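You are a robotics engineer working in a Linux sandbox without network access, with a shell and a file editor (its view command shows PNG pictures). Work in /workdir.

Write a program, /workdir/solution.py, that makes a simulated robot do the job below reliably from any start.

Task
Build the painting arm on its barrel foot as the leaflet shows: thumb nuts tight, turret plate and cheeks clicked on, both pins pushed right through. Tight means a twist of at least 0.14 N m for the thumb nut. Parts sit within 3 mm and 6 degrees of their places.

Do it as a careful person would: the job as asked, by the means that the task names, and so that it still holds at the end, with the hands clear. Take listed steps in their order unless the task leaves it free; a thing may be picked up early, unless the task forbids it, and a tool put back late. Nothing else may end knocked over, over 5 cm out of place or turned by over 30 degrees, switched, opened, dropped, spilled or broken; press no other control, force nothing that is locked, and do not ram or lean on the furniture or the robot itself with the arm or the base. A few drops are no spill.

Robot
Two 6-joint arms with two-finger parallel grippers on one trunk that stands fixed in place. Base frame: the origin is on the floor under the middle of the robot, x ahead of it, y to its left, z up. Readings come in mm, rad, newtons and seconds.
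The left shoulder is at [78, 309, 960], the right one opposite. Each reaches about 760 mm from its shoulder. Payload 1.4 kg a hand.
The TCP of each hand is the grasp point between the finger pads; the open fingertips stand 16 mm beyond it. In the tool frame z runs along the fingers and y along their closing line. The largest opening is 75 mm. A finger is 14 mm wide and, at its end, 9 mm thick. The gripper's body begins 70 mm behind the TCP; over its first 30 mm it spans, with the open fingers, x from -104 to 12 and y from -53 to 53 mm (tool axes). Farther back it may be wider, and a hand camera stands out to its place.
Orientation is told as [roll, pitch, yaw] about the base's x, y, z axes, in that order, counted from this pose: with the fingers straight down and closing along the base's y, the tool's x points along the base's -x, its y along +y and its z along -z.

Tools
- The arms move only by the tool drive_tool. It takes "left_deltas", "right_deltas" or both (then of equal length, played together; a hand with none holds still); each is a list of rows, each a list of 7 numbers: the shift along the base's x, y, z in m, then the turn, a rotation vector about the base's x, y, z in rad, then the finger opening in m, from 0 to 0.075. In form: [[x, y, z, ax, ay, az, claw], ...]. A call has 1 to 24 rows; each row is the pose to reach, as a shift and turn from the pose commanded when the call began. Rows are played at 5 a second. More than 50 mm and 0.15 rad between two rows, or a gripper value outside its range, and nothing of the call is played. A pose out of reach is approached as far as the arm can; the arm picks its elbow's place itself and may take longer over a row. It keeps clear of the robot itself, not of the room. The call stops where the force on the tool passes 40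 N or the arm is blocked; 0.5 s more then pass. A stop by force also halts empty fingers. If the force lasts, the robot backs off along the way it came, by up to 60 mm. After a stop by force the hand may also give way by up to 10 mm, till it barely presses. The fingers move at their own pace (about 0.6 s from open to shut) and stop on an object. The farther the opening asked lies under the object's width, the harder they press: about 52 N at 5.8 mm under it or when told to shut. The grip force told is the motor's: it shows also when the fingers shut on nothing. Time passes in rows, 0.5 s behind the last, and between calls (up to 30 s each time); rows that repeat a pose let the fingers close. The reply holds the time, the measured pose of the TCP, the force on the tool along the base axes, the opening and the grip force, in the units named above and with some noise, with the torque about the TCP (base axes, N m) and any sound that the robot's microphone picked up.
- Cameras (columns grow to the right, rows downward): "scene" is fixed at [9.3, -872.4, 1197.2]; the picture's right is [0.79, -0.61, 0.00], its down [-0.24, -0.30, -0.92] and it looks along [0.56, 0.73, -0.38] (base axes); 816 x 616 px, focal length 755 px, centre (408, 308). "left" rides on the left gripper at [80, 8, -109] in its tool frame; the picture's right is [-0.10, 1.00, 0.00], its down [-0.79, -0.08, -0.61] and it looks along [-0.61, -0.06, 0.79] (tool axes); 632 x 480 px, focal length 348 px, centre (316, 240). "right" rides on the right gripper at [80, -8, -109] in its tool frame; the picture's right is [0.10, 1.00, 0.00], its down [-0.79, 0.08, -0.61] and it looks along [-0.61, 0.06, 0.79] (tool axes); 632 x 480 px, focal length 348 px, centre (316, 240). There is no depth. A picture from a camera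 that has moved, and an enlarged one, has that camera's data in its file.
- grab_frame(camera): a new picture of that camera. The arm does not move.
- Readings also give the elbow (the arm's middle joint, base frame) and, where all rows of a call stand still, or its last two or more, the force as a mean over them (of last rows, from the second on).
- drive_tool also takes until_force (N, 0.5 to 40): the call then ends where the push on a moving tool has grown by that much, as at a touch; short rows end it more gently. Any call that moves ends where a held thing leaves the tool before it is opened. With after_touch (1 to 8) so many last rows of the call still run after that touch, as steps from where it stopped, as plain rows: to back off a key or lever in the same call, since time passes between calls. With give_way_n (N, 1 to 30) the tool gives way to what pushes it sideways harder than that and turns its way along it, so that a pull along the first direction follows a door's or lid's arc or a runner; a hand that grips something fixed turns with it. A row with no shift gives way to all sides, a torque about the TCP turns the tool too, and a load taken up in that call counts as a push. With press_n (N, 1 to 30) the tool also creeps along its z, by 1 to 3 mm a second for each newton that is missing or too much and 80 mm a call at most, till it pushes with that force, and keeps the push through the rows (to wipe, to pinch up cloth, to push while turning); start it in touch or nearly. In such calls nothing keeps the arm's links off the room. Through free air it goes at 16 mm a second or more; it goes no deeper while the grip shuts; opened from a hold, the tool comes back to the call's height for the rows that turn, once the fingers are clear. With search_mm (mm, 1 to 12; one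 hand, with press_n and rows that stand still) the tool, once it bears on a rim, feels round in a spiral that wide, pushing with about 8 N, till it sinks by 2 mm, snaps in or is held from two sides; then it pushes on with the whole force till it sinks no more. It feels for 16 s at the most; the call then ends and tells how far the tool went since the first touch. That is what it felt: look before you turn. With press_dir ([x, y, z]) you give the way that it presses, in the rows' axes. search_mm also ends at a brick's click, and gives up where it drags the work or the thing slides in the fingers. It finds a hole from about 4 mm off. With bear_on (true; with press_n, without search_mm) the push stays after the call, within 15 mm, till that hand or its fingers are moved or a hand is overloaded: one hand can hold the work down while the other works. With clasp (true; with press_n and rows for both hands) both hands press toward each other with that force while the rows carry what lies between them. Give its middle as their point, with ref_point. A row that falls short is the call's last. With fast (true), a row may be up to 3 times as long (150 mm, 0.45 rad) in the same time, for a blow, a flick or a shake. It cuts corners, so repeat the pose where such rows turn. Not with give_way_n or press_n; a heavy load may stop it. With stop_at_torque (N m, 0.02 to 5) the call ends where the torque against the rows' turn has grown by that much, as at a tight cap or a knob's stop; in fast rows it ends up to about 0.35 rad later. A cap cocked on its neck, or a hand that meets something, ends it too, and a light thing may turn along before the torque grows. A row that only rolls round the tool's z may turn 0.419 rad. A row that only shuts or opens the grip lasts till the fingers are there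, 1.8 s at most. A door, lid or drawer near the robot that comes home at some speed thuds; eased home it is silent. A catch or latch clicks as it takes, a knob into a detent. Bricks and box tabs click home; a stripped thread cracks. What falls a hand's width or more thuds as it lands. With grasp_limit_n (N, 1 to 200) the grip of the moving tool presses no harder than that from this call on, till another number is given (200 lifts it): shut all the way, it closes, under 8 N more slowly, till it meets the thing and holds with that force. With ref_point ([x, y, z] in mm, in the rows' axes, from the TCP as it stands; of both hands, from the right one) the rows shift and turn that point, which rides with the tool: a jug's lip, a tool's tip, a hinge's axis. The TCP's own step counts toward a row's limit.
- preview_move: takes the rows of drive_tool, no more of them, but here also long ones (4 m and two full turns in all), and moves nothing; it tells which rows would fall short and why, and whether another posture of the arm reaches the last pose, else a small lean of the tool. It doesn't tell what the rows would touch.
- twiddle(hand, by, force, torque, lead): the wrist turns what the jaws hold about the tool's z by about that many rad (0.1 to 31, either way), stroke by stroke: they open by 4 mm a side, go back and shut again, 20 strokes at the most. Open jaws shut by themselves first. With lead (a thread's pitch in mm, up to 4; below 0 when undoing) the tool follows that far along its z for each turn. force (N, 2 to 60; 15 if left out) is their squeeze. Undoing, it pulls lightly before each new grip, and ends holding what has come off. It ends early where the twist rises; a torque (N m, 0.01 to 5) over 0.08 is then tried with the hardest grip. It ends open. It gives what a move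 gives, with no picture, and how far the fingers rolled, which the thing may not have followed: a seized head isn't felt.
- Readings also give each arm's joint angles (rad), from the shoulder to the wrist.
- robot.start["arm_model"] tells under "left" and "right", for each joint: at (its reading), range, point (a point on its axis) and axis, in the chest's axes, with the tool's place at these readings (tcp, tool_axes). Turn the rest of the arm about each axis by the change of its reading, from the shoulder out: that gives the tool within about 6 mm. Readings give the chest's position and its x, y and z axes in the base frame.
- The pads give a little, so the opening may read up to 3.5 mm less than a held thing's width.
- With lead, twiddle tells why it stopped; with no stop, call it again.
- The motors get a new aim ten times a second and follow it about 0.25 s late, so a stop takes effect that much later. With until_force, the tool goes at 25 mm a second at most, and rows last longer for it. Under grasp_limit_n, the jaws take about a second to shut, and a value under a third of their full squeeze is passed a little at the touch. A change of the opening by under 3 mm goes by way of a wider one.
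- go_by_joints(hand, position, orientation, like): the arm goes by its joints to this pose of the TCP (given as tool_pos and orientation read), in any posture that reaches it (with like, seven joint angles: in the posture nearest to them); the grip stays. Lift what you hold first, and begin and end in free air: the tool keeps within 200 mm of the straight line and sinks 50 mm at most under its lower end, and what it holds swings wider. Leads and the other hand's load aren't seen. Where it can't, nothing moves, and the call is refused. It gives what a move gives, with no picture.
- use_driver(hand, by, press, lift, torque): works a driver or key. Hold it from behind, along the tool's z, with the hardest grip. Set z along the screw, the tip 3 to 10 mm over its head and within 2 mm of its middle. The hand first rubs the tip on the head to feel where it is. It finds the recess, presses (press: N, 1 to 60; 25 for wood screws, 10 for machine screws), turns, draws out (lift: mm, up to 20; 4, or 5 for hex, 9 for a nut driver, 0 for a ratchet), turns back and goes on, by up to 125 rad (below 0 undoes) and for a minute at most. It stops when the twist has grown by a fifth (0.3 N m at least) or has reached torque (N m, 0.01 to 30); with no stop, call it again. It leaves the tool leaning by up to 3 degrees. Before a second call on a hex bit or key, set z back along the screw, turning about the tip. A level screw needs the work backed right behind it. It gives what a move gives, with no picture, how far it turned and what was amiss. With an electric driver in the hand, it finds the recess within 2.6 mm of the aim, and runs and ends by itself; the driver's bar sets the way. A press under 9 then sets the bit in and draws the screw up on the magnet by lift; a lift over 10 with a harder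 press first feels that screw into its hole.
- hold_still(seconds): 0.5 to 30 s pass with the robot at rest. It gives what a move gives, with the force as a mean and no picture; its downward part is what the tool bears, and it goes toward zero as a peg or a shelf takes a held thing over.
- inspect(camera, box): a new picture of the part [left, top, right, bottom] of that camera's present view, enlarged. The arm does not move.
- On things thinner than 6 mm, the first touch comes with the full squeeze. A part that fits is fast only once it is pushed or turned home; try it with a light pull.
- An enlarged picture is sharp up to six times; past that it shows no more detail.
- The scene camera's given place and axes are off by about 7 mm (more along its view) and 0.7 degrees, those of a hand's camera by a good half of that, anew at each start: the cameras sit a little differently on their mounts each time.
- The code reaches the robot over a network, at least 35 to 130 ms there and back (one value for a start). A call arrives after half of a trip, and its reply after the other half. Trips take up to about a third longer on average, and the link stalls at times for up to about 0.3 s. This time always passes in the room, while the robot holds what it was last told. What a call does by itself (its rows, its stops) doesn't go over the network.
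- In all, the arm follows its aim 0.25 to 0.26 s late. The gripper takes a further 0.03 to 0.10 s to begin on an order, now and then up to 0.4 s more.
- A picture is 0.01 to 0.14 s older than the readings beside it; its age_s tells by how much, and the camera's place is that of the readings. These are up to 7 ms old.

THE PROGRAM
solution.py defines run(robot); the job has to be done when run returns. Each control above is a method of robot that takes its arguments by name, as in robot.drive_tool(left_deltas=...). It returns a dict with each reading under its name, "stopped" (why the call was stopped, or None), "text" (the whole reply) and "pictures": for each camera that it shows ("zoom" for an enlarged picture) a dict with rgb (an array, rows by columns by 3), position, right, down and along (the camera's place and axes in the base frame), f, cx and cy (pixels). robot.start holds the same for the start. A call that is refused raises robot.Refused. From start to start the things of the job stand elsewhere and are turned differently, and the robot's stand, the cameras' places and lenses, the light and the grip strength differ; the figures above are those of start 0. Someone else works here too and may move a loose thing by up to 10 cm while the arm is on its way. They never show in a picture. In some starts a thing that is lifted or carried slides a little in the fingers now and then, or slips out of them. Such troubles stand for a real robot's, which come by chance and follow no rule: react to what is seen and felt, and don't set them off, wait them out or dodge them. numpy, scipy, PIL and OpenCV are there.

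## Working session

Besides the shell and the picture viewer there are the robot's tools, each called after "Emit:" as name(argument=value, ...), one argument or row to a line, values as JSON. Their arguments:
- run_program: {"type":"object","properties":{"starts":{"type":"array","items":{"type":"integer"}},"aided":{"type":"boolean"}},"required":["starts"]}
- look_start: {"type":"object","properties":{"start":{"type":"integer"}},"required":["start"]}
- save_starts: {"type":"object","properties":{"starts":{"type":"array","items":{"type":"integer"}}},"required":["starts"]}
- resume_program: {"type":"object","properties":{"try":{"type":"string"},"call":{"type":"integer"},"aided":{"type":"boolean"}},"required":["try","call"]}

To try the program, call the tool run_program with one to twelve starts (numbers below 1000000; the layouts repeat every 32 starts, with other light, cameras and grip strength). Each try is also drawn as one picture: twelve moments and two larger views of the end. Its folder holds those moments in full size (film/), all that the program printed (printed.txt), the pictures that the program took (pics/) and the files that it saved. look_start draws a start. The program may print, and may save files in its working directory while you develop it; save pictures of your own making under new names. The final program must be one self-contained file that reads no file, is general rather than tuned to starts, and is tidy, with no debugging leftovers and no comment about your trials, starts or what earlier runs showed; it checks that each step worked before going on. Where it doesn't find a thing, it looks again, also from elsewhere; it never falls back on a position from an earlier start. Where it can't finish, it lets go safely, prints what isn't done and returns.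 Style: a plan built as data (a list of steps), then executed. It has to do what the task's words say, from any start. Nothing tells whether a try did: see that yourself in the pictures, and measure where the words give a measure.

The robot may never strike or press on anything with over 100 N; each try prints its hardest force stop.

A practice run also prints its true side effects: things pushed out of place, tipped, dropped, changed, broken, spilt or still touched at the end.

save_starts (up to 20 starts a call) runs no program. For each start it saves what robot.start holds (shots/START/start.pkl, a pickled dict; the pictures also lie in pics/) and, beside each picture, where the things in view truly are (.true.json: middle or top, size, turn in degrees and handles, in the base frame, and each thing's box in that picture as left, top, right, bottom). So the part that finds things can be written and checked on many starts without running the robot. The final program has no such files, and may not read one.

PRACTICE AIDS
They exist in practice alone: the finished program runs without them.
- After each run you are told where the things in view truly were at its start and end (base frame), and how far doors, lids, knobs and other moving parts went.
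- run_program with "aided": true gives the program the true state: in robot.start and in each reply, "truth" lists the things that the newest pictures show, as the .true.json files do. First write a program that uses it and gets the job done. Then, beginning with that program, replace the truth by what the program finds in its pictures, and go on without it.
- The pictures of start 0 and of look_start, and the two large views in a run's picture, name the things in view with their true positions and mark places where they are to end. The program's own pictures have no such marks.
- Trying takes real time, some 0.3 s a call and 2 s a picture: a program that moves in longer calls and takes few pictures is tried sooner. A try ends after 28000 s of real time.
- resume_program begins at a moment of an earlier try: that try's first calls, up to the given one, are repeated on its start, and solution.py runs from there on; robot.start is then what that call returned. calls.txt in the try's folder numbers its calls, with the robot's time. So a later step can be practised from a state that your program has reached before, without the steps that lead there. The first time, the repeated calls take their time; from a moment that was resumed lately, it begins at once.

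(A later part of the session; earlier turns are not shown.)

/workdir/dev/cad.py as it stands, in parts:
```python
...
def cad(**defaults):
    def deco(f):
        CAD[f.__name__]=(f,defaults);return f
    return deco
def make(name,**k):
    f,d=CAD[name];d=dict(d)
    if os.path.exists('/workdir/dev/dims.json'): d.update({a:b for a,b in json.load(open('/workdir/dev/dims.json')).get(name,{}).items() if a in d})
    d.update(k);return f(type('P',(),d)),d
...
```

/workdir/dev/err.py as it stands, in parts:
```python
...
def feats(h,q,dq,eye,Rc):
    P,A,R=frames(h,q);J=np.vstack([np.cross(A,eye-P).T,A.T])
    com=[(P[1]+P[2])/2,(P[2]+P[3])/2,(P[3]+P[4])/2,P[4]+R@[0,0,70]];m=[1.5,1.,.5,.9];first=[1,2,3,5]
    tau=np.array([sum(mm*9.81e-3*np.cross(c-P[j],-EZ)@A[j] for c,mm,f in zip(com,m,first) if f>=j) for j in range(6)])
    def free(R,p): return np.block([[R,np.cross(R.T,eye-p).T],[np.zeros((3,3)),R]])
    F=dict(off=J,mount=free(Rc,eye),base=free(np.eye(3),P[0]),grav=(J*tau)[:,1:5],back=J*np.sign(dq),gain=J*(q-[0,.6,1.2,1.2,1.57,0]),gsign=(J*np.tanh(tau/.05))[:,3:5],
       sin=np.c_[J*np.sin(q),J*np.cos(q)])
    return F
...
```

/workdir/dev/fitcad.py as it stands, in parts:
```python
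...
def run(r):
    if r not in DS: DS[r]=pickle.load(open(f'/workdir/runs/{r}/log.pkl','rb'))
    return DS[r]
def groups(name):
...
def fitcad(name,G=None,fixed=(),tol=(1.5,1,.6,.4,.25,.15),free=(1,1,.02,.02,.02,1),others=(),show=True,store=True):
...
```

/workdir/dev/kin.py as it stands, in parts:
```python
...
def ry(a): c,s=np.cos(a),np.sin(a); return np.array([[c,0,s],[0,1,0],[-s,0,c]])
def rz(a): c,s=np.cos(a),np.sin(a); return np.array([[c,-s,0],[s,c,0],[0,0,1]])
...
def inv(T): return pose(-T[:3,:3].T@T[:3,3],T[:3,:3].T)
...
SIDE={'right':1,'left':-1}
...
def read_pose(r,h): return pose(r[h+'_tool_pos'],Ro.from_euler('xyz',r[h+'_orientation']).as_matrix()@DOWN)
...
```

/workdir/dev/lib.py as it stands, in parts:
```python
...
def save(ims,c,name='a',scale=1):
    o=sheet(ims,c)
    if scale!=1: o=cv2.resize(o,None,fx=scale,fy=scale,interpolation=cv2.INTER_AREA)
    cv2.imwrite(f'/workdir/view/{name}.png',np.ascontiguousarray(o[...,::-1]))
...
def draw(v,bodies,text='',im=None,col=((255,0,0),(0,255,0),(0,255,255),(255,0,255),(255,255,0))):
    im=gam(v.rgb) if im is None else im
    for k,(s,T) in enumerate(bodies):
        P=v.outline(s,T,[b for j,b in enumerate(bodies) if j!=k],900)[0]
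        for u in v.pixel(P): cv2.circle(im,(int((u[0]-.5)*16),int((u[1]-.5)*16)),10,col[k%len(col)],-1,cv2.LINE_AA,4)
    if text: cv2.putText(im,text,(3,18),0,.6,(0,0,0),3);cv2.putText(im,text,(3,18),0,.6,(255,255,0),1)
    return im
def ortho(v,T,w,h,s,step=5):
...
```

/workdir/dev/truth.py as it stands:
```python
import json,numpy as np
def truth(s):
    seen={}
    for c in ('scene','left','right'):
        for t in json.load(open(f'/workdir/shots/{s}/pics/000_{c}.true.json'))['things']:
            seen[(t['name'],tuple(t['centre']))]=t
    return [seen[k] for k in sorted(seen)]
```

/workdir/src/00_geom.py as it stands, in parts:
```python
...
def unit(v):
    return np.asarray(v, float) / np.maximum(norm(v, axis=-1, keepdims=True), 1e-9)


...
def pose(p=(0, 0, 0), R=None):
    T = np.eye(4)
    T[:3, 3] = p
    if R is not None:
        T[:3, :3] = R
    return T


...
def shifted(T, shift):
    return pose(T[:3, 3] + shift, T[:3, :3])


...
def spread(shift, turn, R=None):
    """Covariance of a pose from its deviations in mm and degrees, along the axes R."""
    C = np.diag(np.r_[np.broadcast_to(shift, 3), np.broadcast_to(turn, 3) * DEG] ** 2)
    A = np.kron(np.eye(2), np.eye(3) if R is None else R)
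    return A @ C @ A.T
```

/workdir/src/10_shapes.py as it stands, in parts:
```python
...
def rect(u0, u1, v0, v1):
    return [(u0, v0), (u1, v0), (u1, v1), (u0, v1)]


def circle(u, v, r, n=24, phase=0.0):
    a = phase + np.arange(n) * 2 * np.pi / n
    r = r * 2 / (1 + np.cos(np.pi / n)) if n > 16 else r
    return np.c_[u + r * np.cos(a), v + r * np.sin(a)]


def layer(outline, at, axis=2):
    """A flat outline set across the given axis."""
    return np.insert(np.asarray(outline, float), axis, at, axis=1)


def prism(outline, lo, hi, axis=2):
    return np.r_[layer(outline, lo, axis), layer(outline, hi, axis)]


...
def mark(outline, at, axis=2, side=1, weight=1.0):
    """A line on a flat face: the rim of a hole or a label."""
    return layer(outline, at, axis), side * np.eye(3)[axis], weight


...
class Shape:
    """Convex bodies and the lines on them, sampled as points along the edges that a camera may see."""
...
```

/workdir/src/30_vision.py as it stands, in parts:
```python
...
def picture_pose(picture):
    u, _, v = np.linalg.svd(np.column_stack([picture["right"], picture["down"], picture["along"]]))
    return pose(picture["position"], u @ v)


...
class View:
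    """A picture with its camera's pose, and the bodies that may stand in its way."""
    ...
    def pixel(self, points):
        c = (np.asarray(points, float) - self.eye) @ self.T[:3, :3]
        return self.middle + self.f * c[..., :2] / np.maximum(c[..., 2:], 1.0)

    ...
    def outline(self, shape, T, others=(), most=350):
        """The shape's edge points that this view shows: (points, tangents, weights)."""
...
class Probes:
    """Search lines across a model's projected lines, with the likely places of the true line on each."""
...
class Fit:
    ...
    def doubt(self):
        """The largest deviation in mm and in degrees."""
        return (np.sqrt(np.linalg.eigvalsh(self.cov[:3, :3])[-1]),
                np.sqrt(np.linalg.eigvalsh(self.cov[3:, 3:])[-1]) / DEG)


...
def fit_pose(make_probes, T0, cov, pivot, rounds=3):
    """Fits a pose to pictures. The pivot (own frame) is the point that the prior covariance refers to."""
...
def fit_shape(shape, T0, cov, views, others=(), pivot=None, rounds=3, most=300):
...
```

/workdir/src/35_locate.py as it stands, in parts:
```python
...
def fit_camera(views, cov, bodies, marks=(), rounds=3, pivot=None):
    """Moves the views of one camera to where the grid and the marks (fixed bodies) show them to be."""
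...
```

View /workdir/view/a.png

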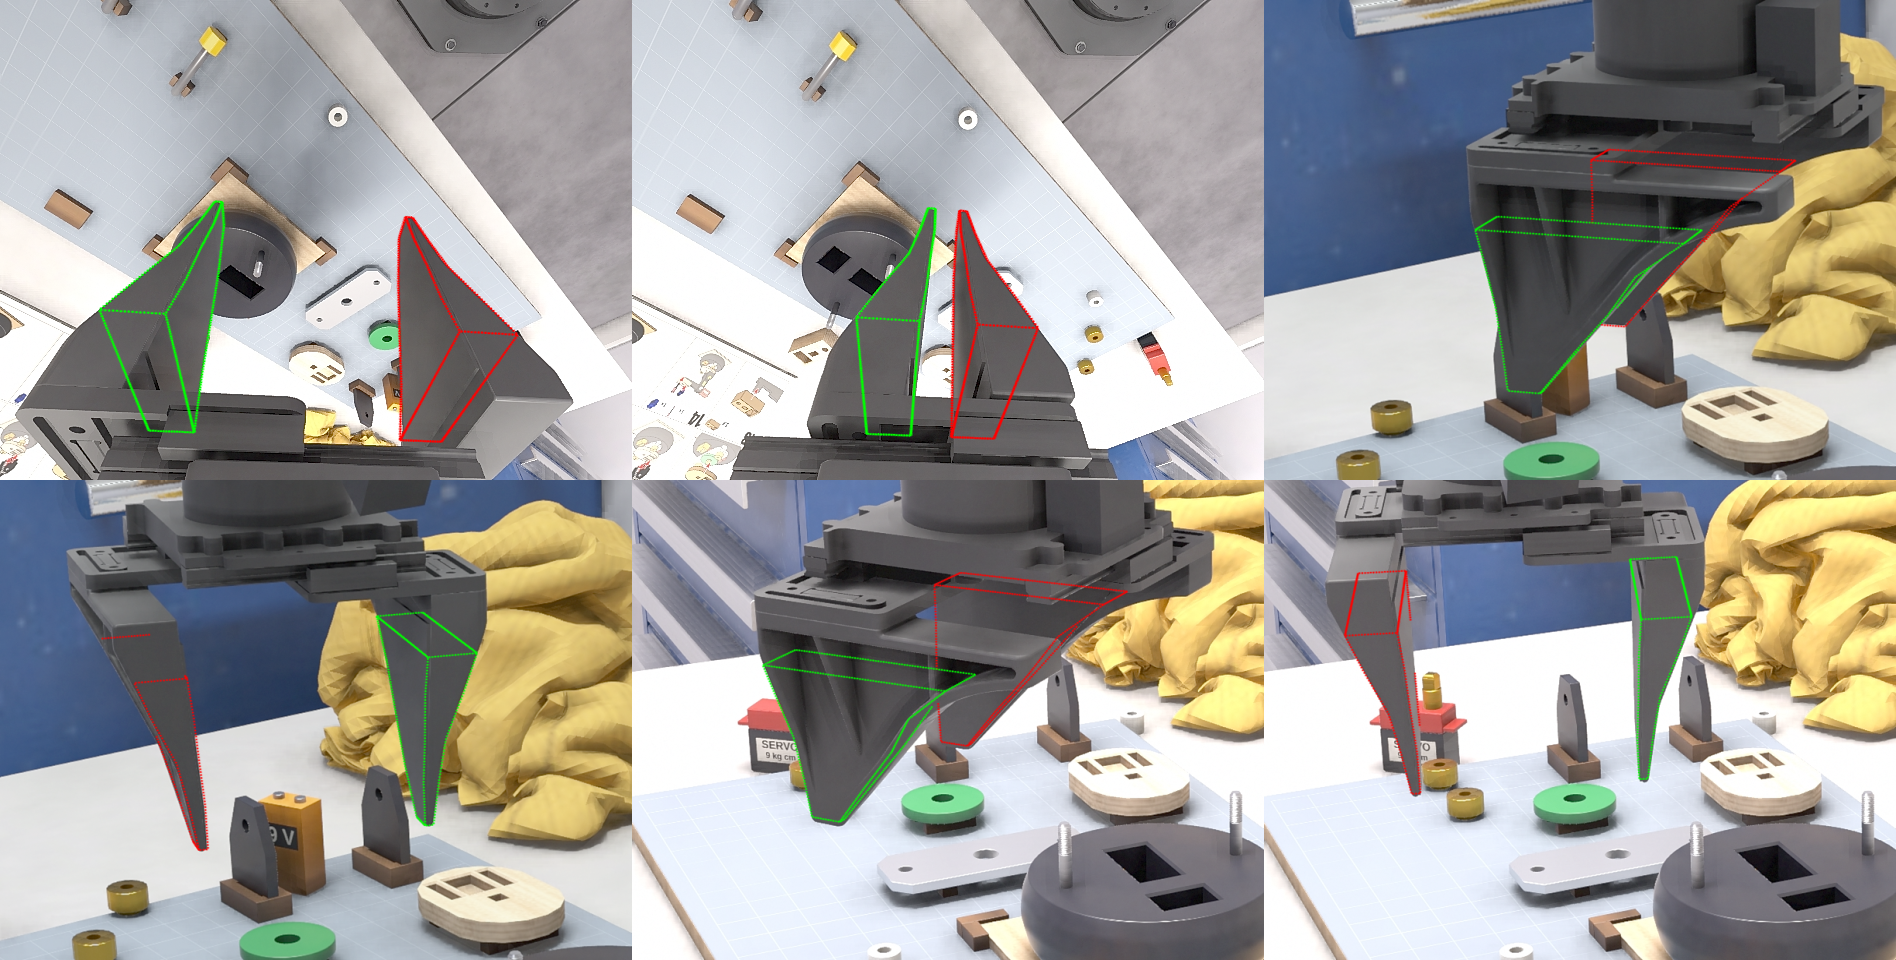

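```bash
cd /workdir
cat > /tmp/o.py <<'E'
import sys;sys.path.insert(0,'dev')
from cad import *
from truth import truth
W=[(make('mat')[0],pose()),(make('barrel')[0],pose())]
ims=[];out={}
for s in range(16):
    S=pickle.load(open(f'shots/{s}/start.pkl','rb'));t=truth(s);t=t if isinstance(t,list) else list(t.values())
    b=[x for x in t if x['name']=='bridge plate'][0]['centre'];O=vec(b[0]+35,b[1]-125,752)
    p=S['pictures']['scene'];v=View(p,shifted(picture_pose(p),-O));T0=v.T.copy()
    f=fit_camera([v],spread(8,.8),W,W,rounds=5);out[s]=(O,v.T)
    print(s,O,T0[:3,3].round(),gap(T0,v.T)*[1,1,1,57,57,57],round(f.score,2),round(p['f']))
    im=draw(v,W[:1],str(s))
    for x in(200,250,300):
        u=v.pixel([[x,y,-12] for y in range(-500,501,100)])
        for a in u: cv2.circle(im,tuple(a.astype(int).tolist()),2,(0,0,255),-1)
    ims.append(im)
pickle.dump(out,open('dev/scenes.pkl','wb'))
save(ims,4,scale=.6)
E
python /tmp/o.py
```

```text
0 [ 560. -105.  752.] [-551. -767.  445.] [-9.75 -6.12  9.28  0.31  0.34  0.58] 0.48 755
1 [460.  45. 752.] [-456.  799.  398.] [ 14.69 -24.52 -11.1   -0.17   0.62   0.24] 0.54 846
2 [460. -55. 752.] [-390. -825.  411.] [-0.01  3.38 -2.8  -0.17 -0.68 -0.  ] 0.56 678
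3 [560.  45. 752.] [-302.  886.  386.] [-2.12 -0.81  4.03  0.06 -0.15  0.7 ] 0.5 777
4 [510. -55. 752.] [-238. -875.  324.] [-4.03 -2.34 -2.35  0.18  0.19  0.91] 0.54 754
5 [ 460. -105.  752.] [-451. -799.  378.] [ 1.33  5.3  -6.92  0.21 -0.21  0.08] 0.5 833
6 [560.  -5. 752.] [-355. -795.  426.] [-5.17 -9.89 -1.99  0.16  0.4  -0.49] 0.52 714
7 [510. -55. 752.] [-280.  977.  361.] [-3.85 19.2  -1.57 -0.2  -0.04  0.58] 0.44 846
8 [510.  45. 752.] [-198.  832.  374.] [ 2.86  1.5  -0.65 -0.16  0.01 -0.4 ] 0.56 781
9 [410.  -5. 752.] [-267.  851.  414.] [-6.02 14.34 -1.    0.58 -0.05 -0.93] 0.56 829
10 [460. -55. 752.] [-389. 1323.  384.] [-3.51  8.6  -1.12 -0.33  0.35  0.31] 0.41 846
11 [ 410. -105.  752.] [-363. -756.  382.] [-2.48 -9.41  8.4  -0.04 -0.49  0.08] 0.45 670
12 [560. -55. 752.] [-656. -713.  376.] [2.18 4.44 4.12 0.05 0.08 0.46] 0.49 716
13 [460.  -5. 752.] [-148.  882.  360.] [ 1.33  8.34 -4.91 -0.13  0.27 -0.54] 0.49 734
14 [460. -55. 752.] [-226.  938.  356.] [-1.85  7.2   7.27  0.5  -0.3   0.36] 0.48 846
15 [460.  45. 752.] [ -394. -1133.   689.] [ 3.68  9.95 -4.28 -0.27 -0.35  0.05] 0.46 846
```

View /workdir/view/a.png

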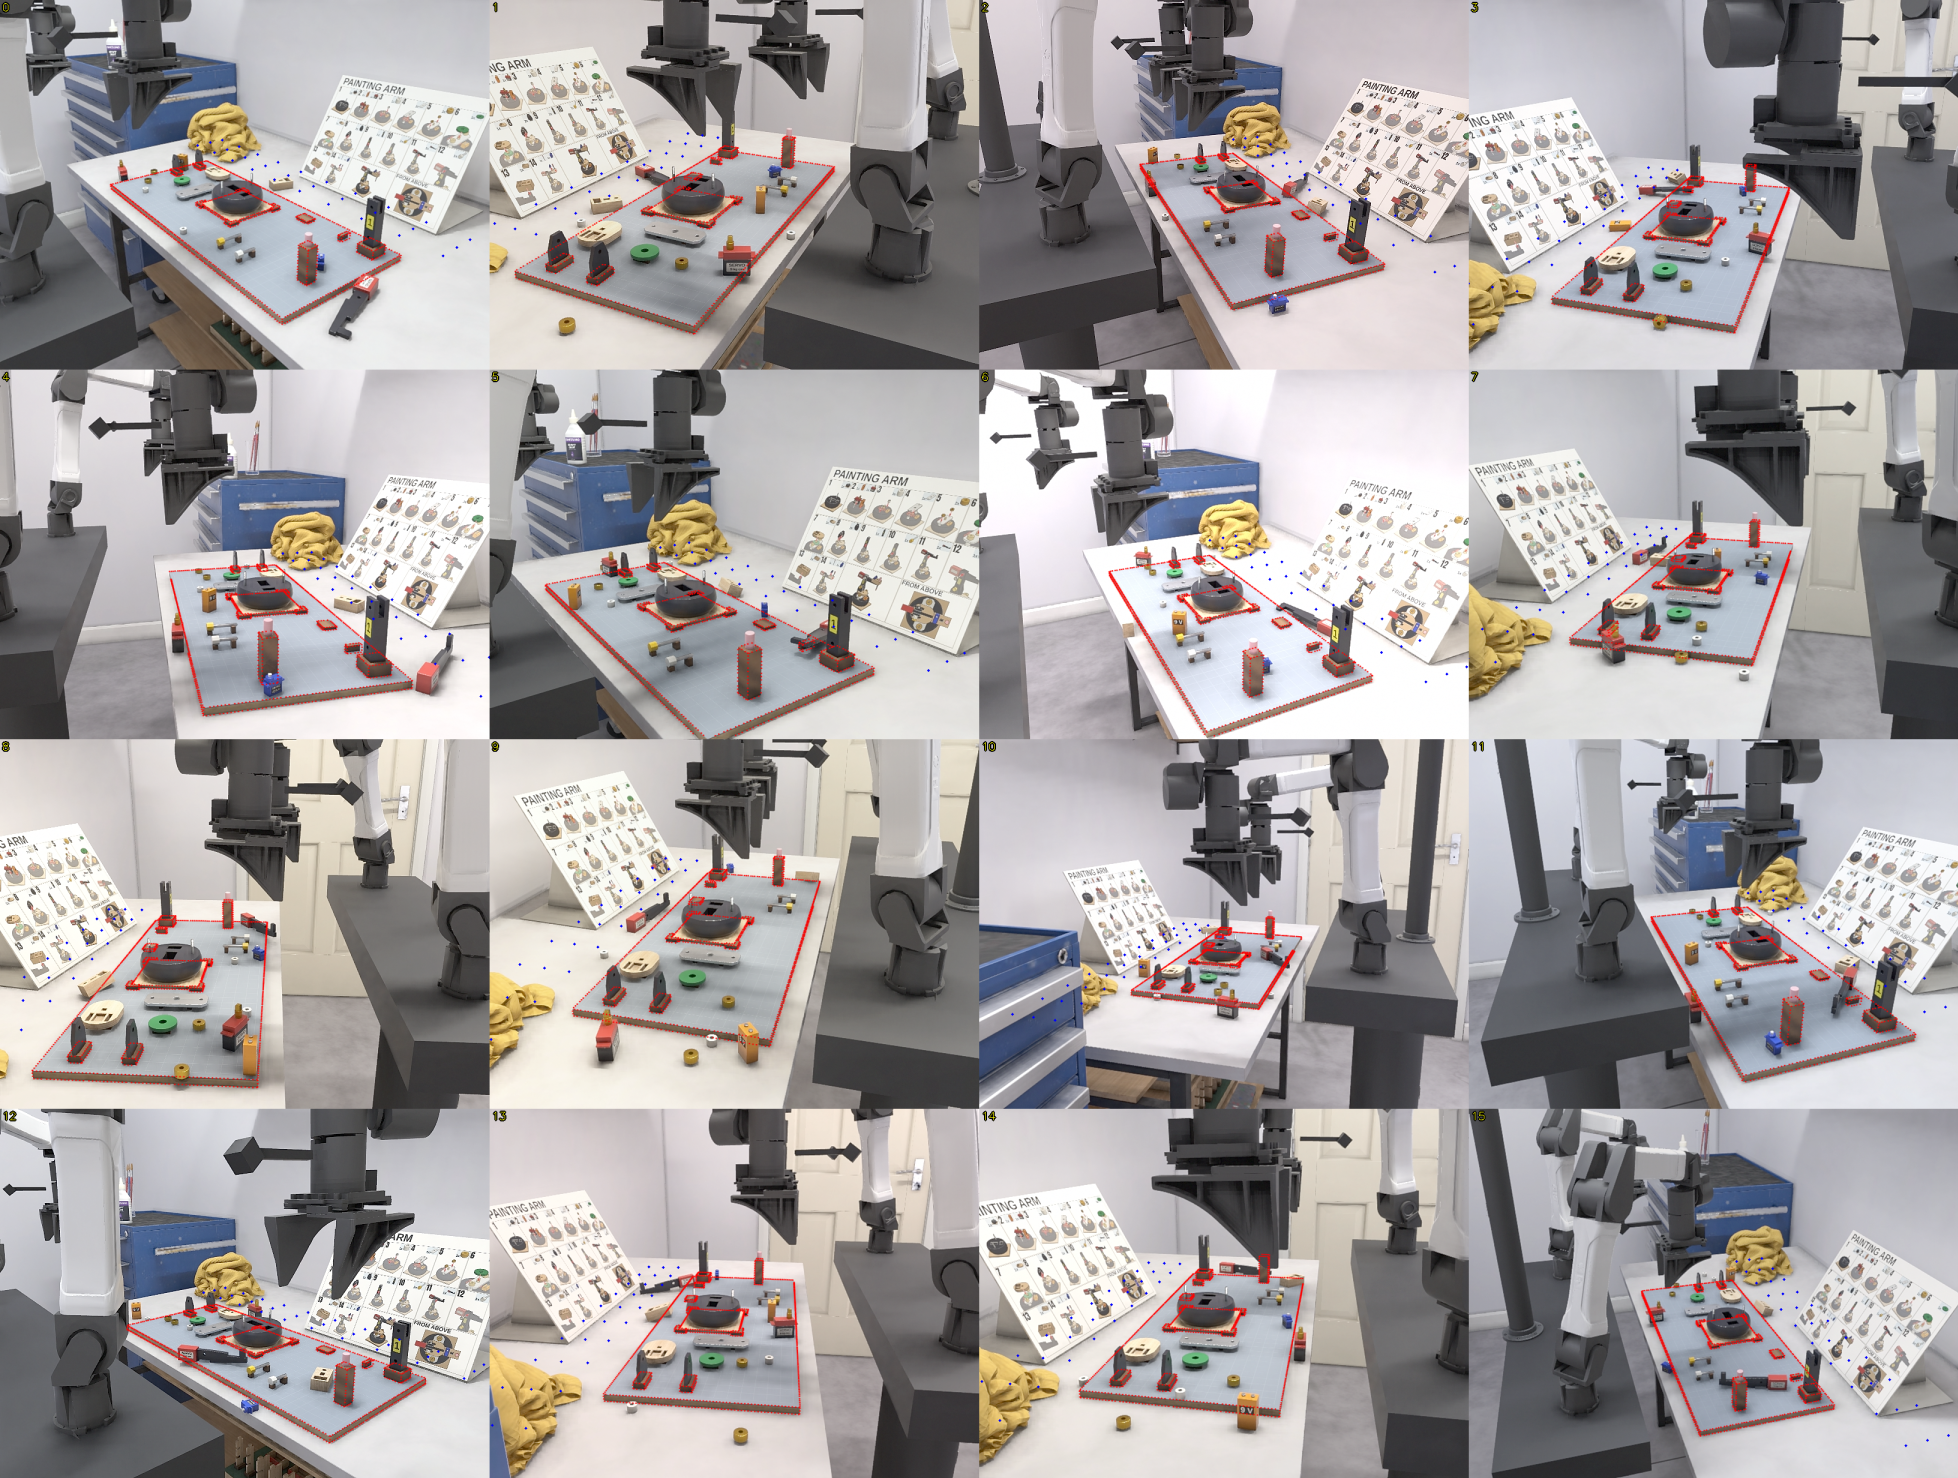

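```bash
cd /workdir; cat > /tmp/o.py <<'E'
import sys;sys.path.insert(0,'dev')
from cad import *
out=pickle.load(open('dev/scenes.pkl','rb'))
V={s:View(pickle.load(open(f'shots/{s}/start.pkl','rb'))['pictures']['scene'],out[s][1]) for s in out}
ims=[ortho(V[s],pose([0,0,-12],rz(np.pi/2)),1300,900,.5,50) for s in(0,2,15,1,7,10)]
# platform top in base frame
for s,z in((11,893),(15,893),(10,893)):
    v=V[s];ims.append(ortho(v,pose(vec(0,0,z)-out[s][0],rz(np.pi/2)),1300,900,.5,50))
save(ims,3)
E
python /tmp/o.py
```

```text
(no output)
```

View /workdir/view/a.png

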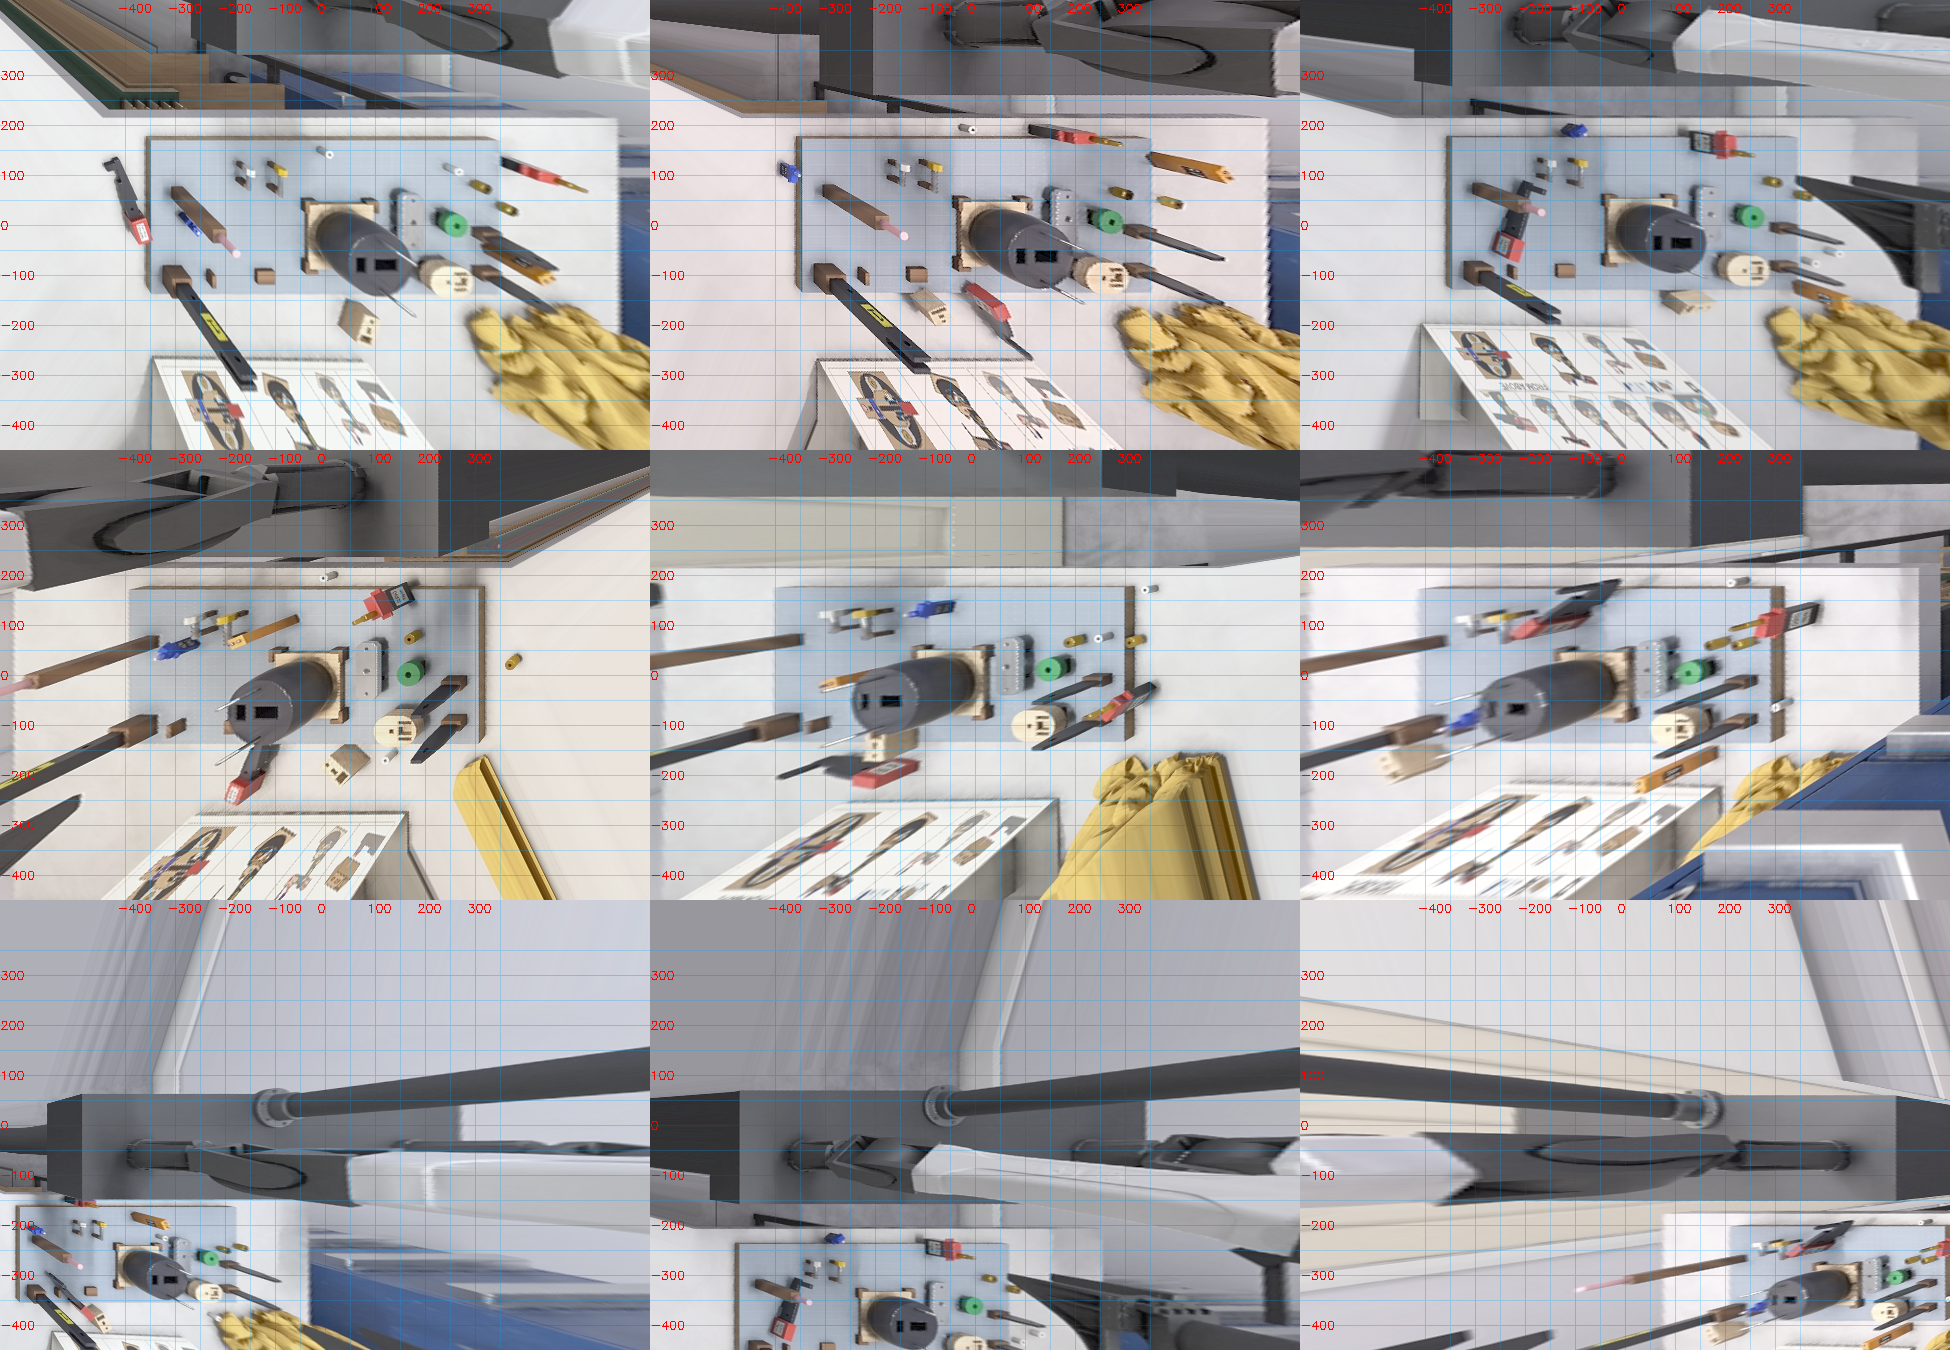

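```bash
cd /workdir; cat >> dev/cad.py <<'E'
@cad(t=4,top=9.8,k=-16,n0=-51.7,nz=7.5,fl=1.4,p0=-89.7,p1=-77.8,ph=20.7,c=1.2,e=-94,ez=-9,b=-17.3,nw=12.4,nb=-12,r0=16,r1=58,rw=10,ra=-16,rb=13,i=3.3,la=22,lb=52,l0=-8,l1=6.5)
def forearm(p):
    P=lambda o:prism(o,-p.t,p.t,0);zz=lambda y:p.b+(y-p.k)/(p.e-p.k)*(p.ez-p.b)
    return Shape([box(-p.rw,p.rw,p.r0,p.r1,p.ra,p.rb),P(rect(-p.nw,p.nw,p.nb,p.top)),P([(p.nw,p.top),(p.r0,p.top),(p.r0,p.b),(p.nw+p.c,p.b),(p.nw,p.b+p.c)]),
      P([(-p.nw,p.top),(p.k,p.top),(p.n0,p.nz),(p.n0,zz(p.n0)),(p.k,p.b),(-p.nw-p.c,p.b),(-p.nw,p.b+p.c)]),P([(p.n0,p.fl),(p.e,p.fl),(p.e,p.ez),(p.n0,zz(p.n0))]),
      P([(p.p0,p.fl),(p.p1,p.fl),(p.p1,p.ph-p.c),(p.p1-p.c,p.ph),(p.p0+p.c,p.ph),(p.p0,p.ph-p.c)])],
      [m for s in(1,-1) for m in(mark(circle(0,0,p.i),s*p.t,0,s),mark(rect(p.la,p.lb,p.l0,p.l1),s*p.rw,0,s))])
@cad(w=16,a=-27,b=29,h=22,pw=11.9,p0=11.7,p1=24.3,pz=21,sw=4.2,sl=6.2,hy=-18,i=4.2)
def block(p): return Shape([box(-p.w,p.w,p.a,p.b,0,p.h)],[mark(rect(-p.pw,p.pw,p.p0,p.p1),p.h),mark(rect(-p.sw,p.sw,-p.sl,p.sl),p.h),mark(circle(0,p.hy,p.i),p.h)])
@cad(x1=28.5,y1=-9.5,x2=24.2,y2=-20,x3=16.1,y3=-28.1,x4=5.7,y4=-32.4,y5=22.7,x6=24.2,y6=33,x7=16.1,y7=41.2,x8=5.7,y8=45.6,h=10,s=4.04,pw=8.7,p0=12.3,p1=37.3,s0=11.8,s1=18.5,q0=12.3,q1=37.3)
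def turret(p):
    o=np.array([(p.x1,p.y1),(p.x2,p.y2),(p.x3,p.y3),(p.x4,p.y4),(p.x1,p.y5),(p.x6,p.y6),(p.x7,p.y7),(p.x8,p.y8)]);o=np.r_[o,o*[-1,1]]
    return Shape([prism(o,0,p.h)],[mark(rect(-p.s,p.s,-p.s,p.s),p.h),mark(rect(-p.pw,p.pw,p.p0,p.p1),p.h),*[mark(rect(s*p.s0,s*p.s1,p.q0,p.q1),p.h) for s in(1,-1)]])
E
python - <<'E'
import json
J=json.load(open('dev/dims.json'));J.pop('block');J.pop('turret');json.dump(J,open('dev/dims.json','w'))
E
cat > /tmp/o.py <<'E'
import sys;sys.path.insert(0,'dev')
from fitcad import *
G=groups('forearm')
D=run('007_start0');t=[t for t in D['things'] if t['name']=='forearm'][0];c=vec(*t['centre'])-D['O']
T=pose([c[0],c[1],0],rz((t['yaw']+180)*DEG)@ry(-.053))@pose([17.9,3.4,-4],np.array([[0,1,0],[0,0,-1],[-1,0,0.]]))
G.append([T,[View(l['pic'],l['Tm']) for l in D['log'] if l['tag']=='forearm' and l['zoom'] and l['Tm'] is not None]])
sh=make('forearm')[0]
for g in G:
    f=fit_shape(sh,g[0],spread(3,4),g[1],rounds=4);g[0]=f.T;print(f.score,f.T[:3].round(2).tolist())
ims=fitcad('forearm',G,free=(1,1,1,1,1,1))
ims=[cv2.resize(i,(632,480)) for i in ims[1::3]]
ims+=fitcad('block',fixed=['pz'])[:1]+fitcad('turret')[:1]
save(ims,3)
import err
out=pickle.load(open('dev/err.pkl','rb'))
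for key,d in out.items():
    F=[err.feats(key[1],q,dq,T[:3,3],T[:3,:3]) for q,dq,T,e in d];sc=1/np.r_[.5,.5,.5,.002,.002,.002];y=np.concatenate([x[3]*sc for x in d])
    A=np.vstack([np.hstack([f[n] for n in('off','grav','mount','base')])*sc[:,None] for f in F]);pr=1/np.r_[[.04]*6,[.01,.01,.04,.04],[4]*3,[.007]*3,[1]*3,[.001]*3]**2
    C=np.linalg.inv(A.T@A+np.diag(pr));c=C@A.T@y
    print(key,len(d),'off',c[:6]*57.3,'grav',c[6:10]*1e3,np.sqrt(np.diag(C))[6:10]*1e3,'mount',c[10:13],'base',c[16:19],c[19:]*57,'res',(y-A@c).std())
E
python /tmp/o.py
```

```text
0.45150389325172113 [[0.67, 0.75, 0.0, 88.65], [-0.75, 0.67, 0.02, -216.26], [0.01, -0.02, 1.0, 16.25]]
0.395632527873632 [[-0.31, 0.95, 0.02, -9.9], [-0.95, -0.31, -0.01, -257.8], [-0.0, -0.02, 1.0, 15.67]]
0.36782492046366844 [[0.05, 0.95, 0.32, -46.86], [0.01, 0.32, -0.95, -397.11], [-1.0, 0.05, 0.01, -3.31]]
forearm score 0.55 t=3.80 top=10.19 k=-16.86? n0=-51.93 nz=8.35 fl=2.16 p0=-89.84 p1=-77.92 ph=21.54 c=0.94 e=-93.79 ez=-8.71 b=-16.70 nw=12.35 nb=-11.76 r0=16.11 r1=57.65 rw=9.78 ra=-16.66 rb=11.92 i=3.22 la=22.03 lb=52.23 l0=-8.91 l1=5.26 [[88.8, -216.1, 16.5], [-9.6, -257.8, 16.2]]
block score 0.54 w=15.92 a=-26.90 b=28.98 h=21.60 pw=12.23 p0=11.60 p1=24.64 sw=4.17 sl=6.17 hy=-17.95 i=4.22 [[170.0, -114.0, -12.0]]
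turret score 0.54 x1=28.51 y1=-9.72 x2=24.18 y2=-20.15 x3=16.09 y3=-28.24 x4=5.72 y4=-32.53 y5=22.62 x6=24.20 y6=33.06 x7=16.15 y7=41.17 x8=5.62 y8=45.53 h=9.81 s=4.04 pw=8.28 p0=12.14 p1=37.22 s0=11.79 s1=18.12 q0=12.11 q1=37.22 [[70.2, 180.2, 8.0], [70.2, 180.3, 8.0]]
('start5', 'right') 22 off [-0.45  0.33 -1.23  1.92 -0.61  0.86] grav [ 0.07  4.62  7.63 31.77] [0.22 1.95 2.41 5.8 ] mount [ 1.75 -2.02 -1.62] base [ 7.73  0.12 -1.1 ] [-0.05 -0.18 -0.  ] res 1.233403289897185
('start5', 'left') 20 off [ 0.51 -0.56 -0.48 -0.92  2.01  2.04] grav [ 1.14  2.81  5.59 28.41] [0.26 2.38 2.51 4.69] mount [-0.07 -1.72 -0.76] base [-2.62 -0.53  0.24] [ 0.06 -0.21 -0.  ] res 1.0082435954987445
('start11', 'right') 54 off [ 0.1  -0.26  0.03 -1.21  0.1   2.46] grav [ 0.87  0.2  11.41 26.21] [0.09 0.88 1.49 4.99] mount [ 2.28 -3.85 -7.56] base [-5.41 -1.34 -0.32] [ 0.01 -0.53  0.  ] res 1.014207186543903
('start11', 'left') 39 off [ 0.67 -0.47  0.66 -0.55  2.1  -1.4 ] grav [ 0.93 -2.29 11.34 18.99] [0.13 1.42 1.86 4.29] mount [-0.04  2.69 -0.24] base [-2.28 -3.   -0.29] [-0.01 -0.1  -0.  ] res 1.119723852285517
('start15', 'right') 15 off [0.18 0.49 0.15 0.99 0.63 1.24] grav [  0.23  -2.18  17.36 -26.5 ] [ 0.26  2.51  2.95 24.75] mount [-6.39  4.21 -2.  ] base [ 3.74 -1.02  1.2 ] [-0.06 -0.17  0.  ] res 1.4753533347688916
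('start15', 'left') 30 off [-0.18  2.23 -3.15 -3.47 -0.49  1.54] grav [ -3.18  17.49 -11.09 -17.64] [0.19 1.34 1.96 7.39] mount [-6.63  2.1  -4.42] base [-7.16  2.04  5.8 ] [ 0.1  -0.38  0.  ] res 3.57785961573615
```

View /workdir/view/a.png

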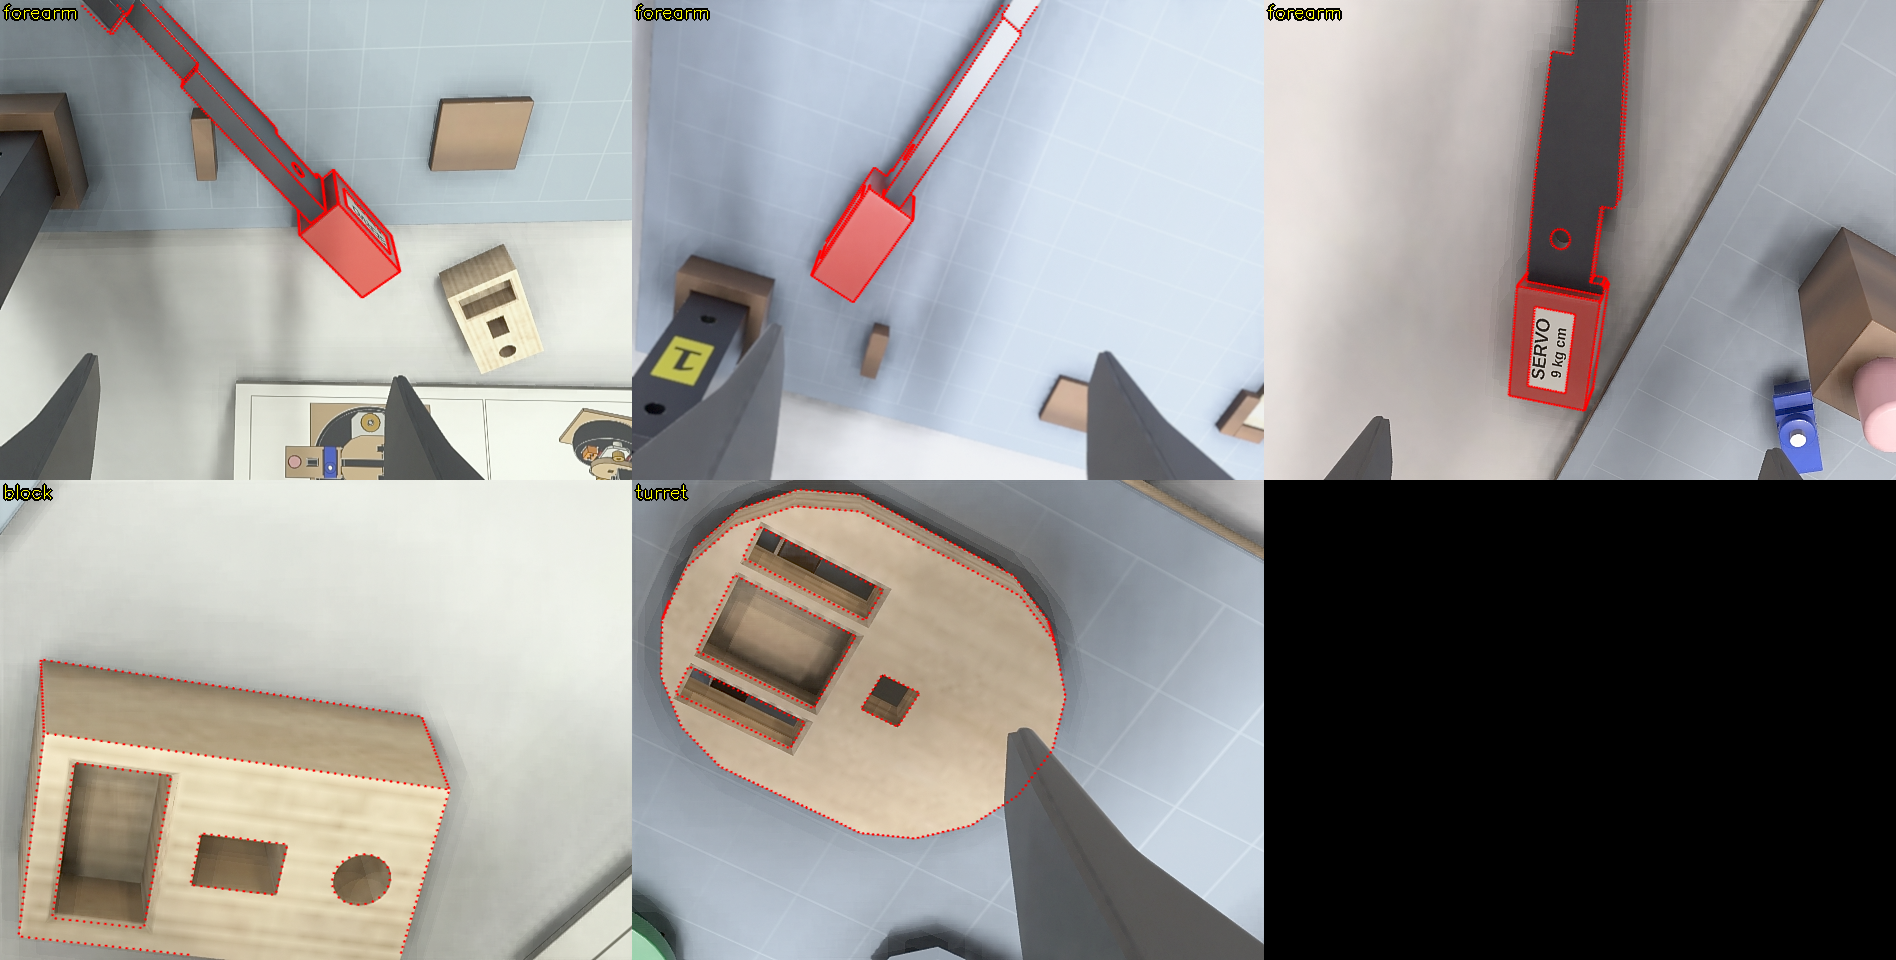

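```bash
cd /workdir; cat >> dev/cad.py <<'E'
@cad(x1=28.5,y1=-9.5,x2=24.2,y2=-20,x3=16.1,y3=-28.1,x4=5.7,y4=-32.4,y5=22.7,x6=24.2,y6=33,x7=16.1,y7=41.2,x8=5.7,y8=45.6,h=10,s=4.04,pw=8.3,p0=12.7,p1=37.3,s0=11.8,s1=18.3,q0=12.7,q1=37.3,z=8.8,fz=3)
def turret(p):
    o=np.array([(p.x1,p.y1),(p.x2,p.y2),(p.x3,p.y3),(p.x4,p.y4),(p.x1,p.y5),(p.x6,p.y6),(p.x7,p.y7),(p.x8,p.y8)]);o=np.r_[o,o*[-1,1]]
    return Shape([prism(o,0,p.h)],[mark(rect(-p.s,p.s,-p.s,p.s),p.h),mark(rect(-p.pw,p.pw,p.p0,p.p1),p.h),*[mark(rect(s*p.s0,s*p.s1,p.q0,p.q1),p.h) for s in(1,-1)]])
E
cat > /tmp/o.py <<'E'
import sys;sys.path.insert(0,'dev')
from fitcad import *
D=run('007_start0');L=D['log'];ims=[]
v=View(L[1]['pic'],L[1]['Tm']);ims.append(ortho(v,pose([68,-320,60],np.array([[0,0,-1],[-1,0,0],[0,1,0.]])),50,124,7))
v=View(L[2]['pic'],L[2]['Tm']);e=unit((v.eye-[-80,-310,0])*[1,1,0]);ims.append(ortho(v,pose([-80,-310,60],np.c_[np.cross(EZ,e),EZ,e]),50,124,7))
for T,vs in groups('link'):
    for v in vs:
        if v.eye[0]<30: ims.append(ortho(v,pose([68,-320,60],np.array([[0,0,-1],[-1,0,0],[0,1,0.]])),50,124,7))
T,vs=groups('turret')[0];T=pose([70.1,180.1,8])
ims=ims[:4]+[ortho(v,T@pose([0,7,10]),50,124,7) for v in vs[:2]]
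save(ims,6)
FING=[(16,6.1,-5.1,0,2.95),(1,6.1,-18.3,0,5.3),(-14,6.1,-32.3,1,8.4),(-29,6.1,-44.8,1.75,15.2),(-42,6.1,-62.8,3.1,20.1)]
def finger(s):
    L=[layer(rect(b,f,s*i,s*o),z) for z,f,b,i,o in FING];return [np.r_[a,b] for a,b in zip(L,L[1:])]
import kin
res=[]
for s in range(16):
    S=pickle.load(open(f'shots/{s}/start.pkl','rb'))
    for h in('right','left'):
        p=S['pictures'][h];m=inv(kin.read_pose(S,h))@picture_pose(p);w=S[h+'_width']
        sh=Shape([b+[0,k*w/2,0] for k in(1,-1) for b in finger(k)]);sh.weights*=((sh.points[:,2]>-38))
        v=View(p,m)
        def mk(T,about,doubt):
            X,Dd,wt=v.outline(sh,T,(),900);ok=wt==1;return [Probes(v,X[ok],Dd[ok],wt[ok],about,doubt)]
        f=fit_pose(mk,pose(),spread(5,.4),vec(0,0,10),4);g=gap(pose([0,0,10]),f.T@pose([0,0,10]))*[1,1,1,57,57,57];res.append(g*[1,kin.SIDE[h],1,1,1,1])
        if s<3: print(s,h,m[:3,3],g,round(f.score,2),f.doubt())
print(np.mean(res,0),np.std(res,0),np.abs(res).max(0))
E
python /tmp/o.py
```

```text
0 right [  80.1    -7.59 -109.2 ] [-2.52 -0.1  -6.1   0.21 -0.49 -0.13] 0.82 (np.float64(0.1849006535004392), np.float64(0.233610905751145))
0 left [  80.1     7.7  -109.29] [-0.9  -0.91 -3.86 -0.12 -0.39  0.21] 0.72 (np.float64(0.2011729783673266), np.float64(0.25833161061416093))
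1 right [  80.14   -7.03 -109.16] [  3.33   4.41 -12.59   0.17  -0.57  -0.01] 0.76 (np.float64(0.1807879471887999), np.float64(0.23903236419699783))
1 left [  80.2     7.49 -109.24] [-6.96  0.88  4.15  0.07 -0.45  0.05] 0.64 (np.float64(0.24733119335697745), np.float64(0.2707633996049792))
2 right [  80.61   -7.61 -109.5 ] [-2.2   2.64 -0.56 -0.11 -0.35  0.12] 0.69 (np.float64(0.2378995338083666), np.float64(0.26946330892889253))
2 left [  80.09    7.42 -109.39] [ 1.48 -1.52 -4.12 -0.12 -0.09  0.38] 0.6 (np.float64(0.2186351538346202), np.float64(0.2776279308639475))
[-0.75 -0.39 -0.44 -0.03 -0.34  0.03] [3.77 2.76 4.15 0.23 0.18 0.21] [ 8.83  6.78 12.59  0.49  0.65  0.51]
```

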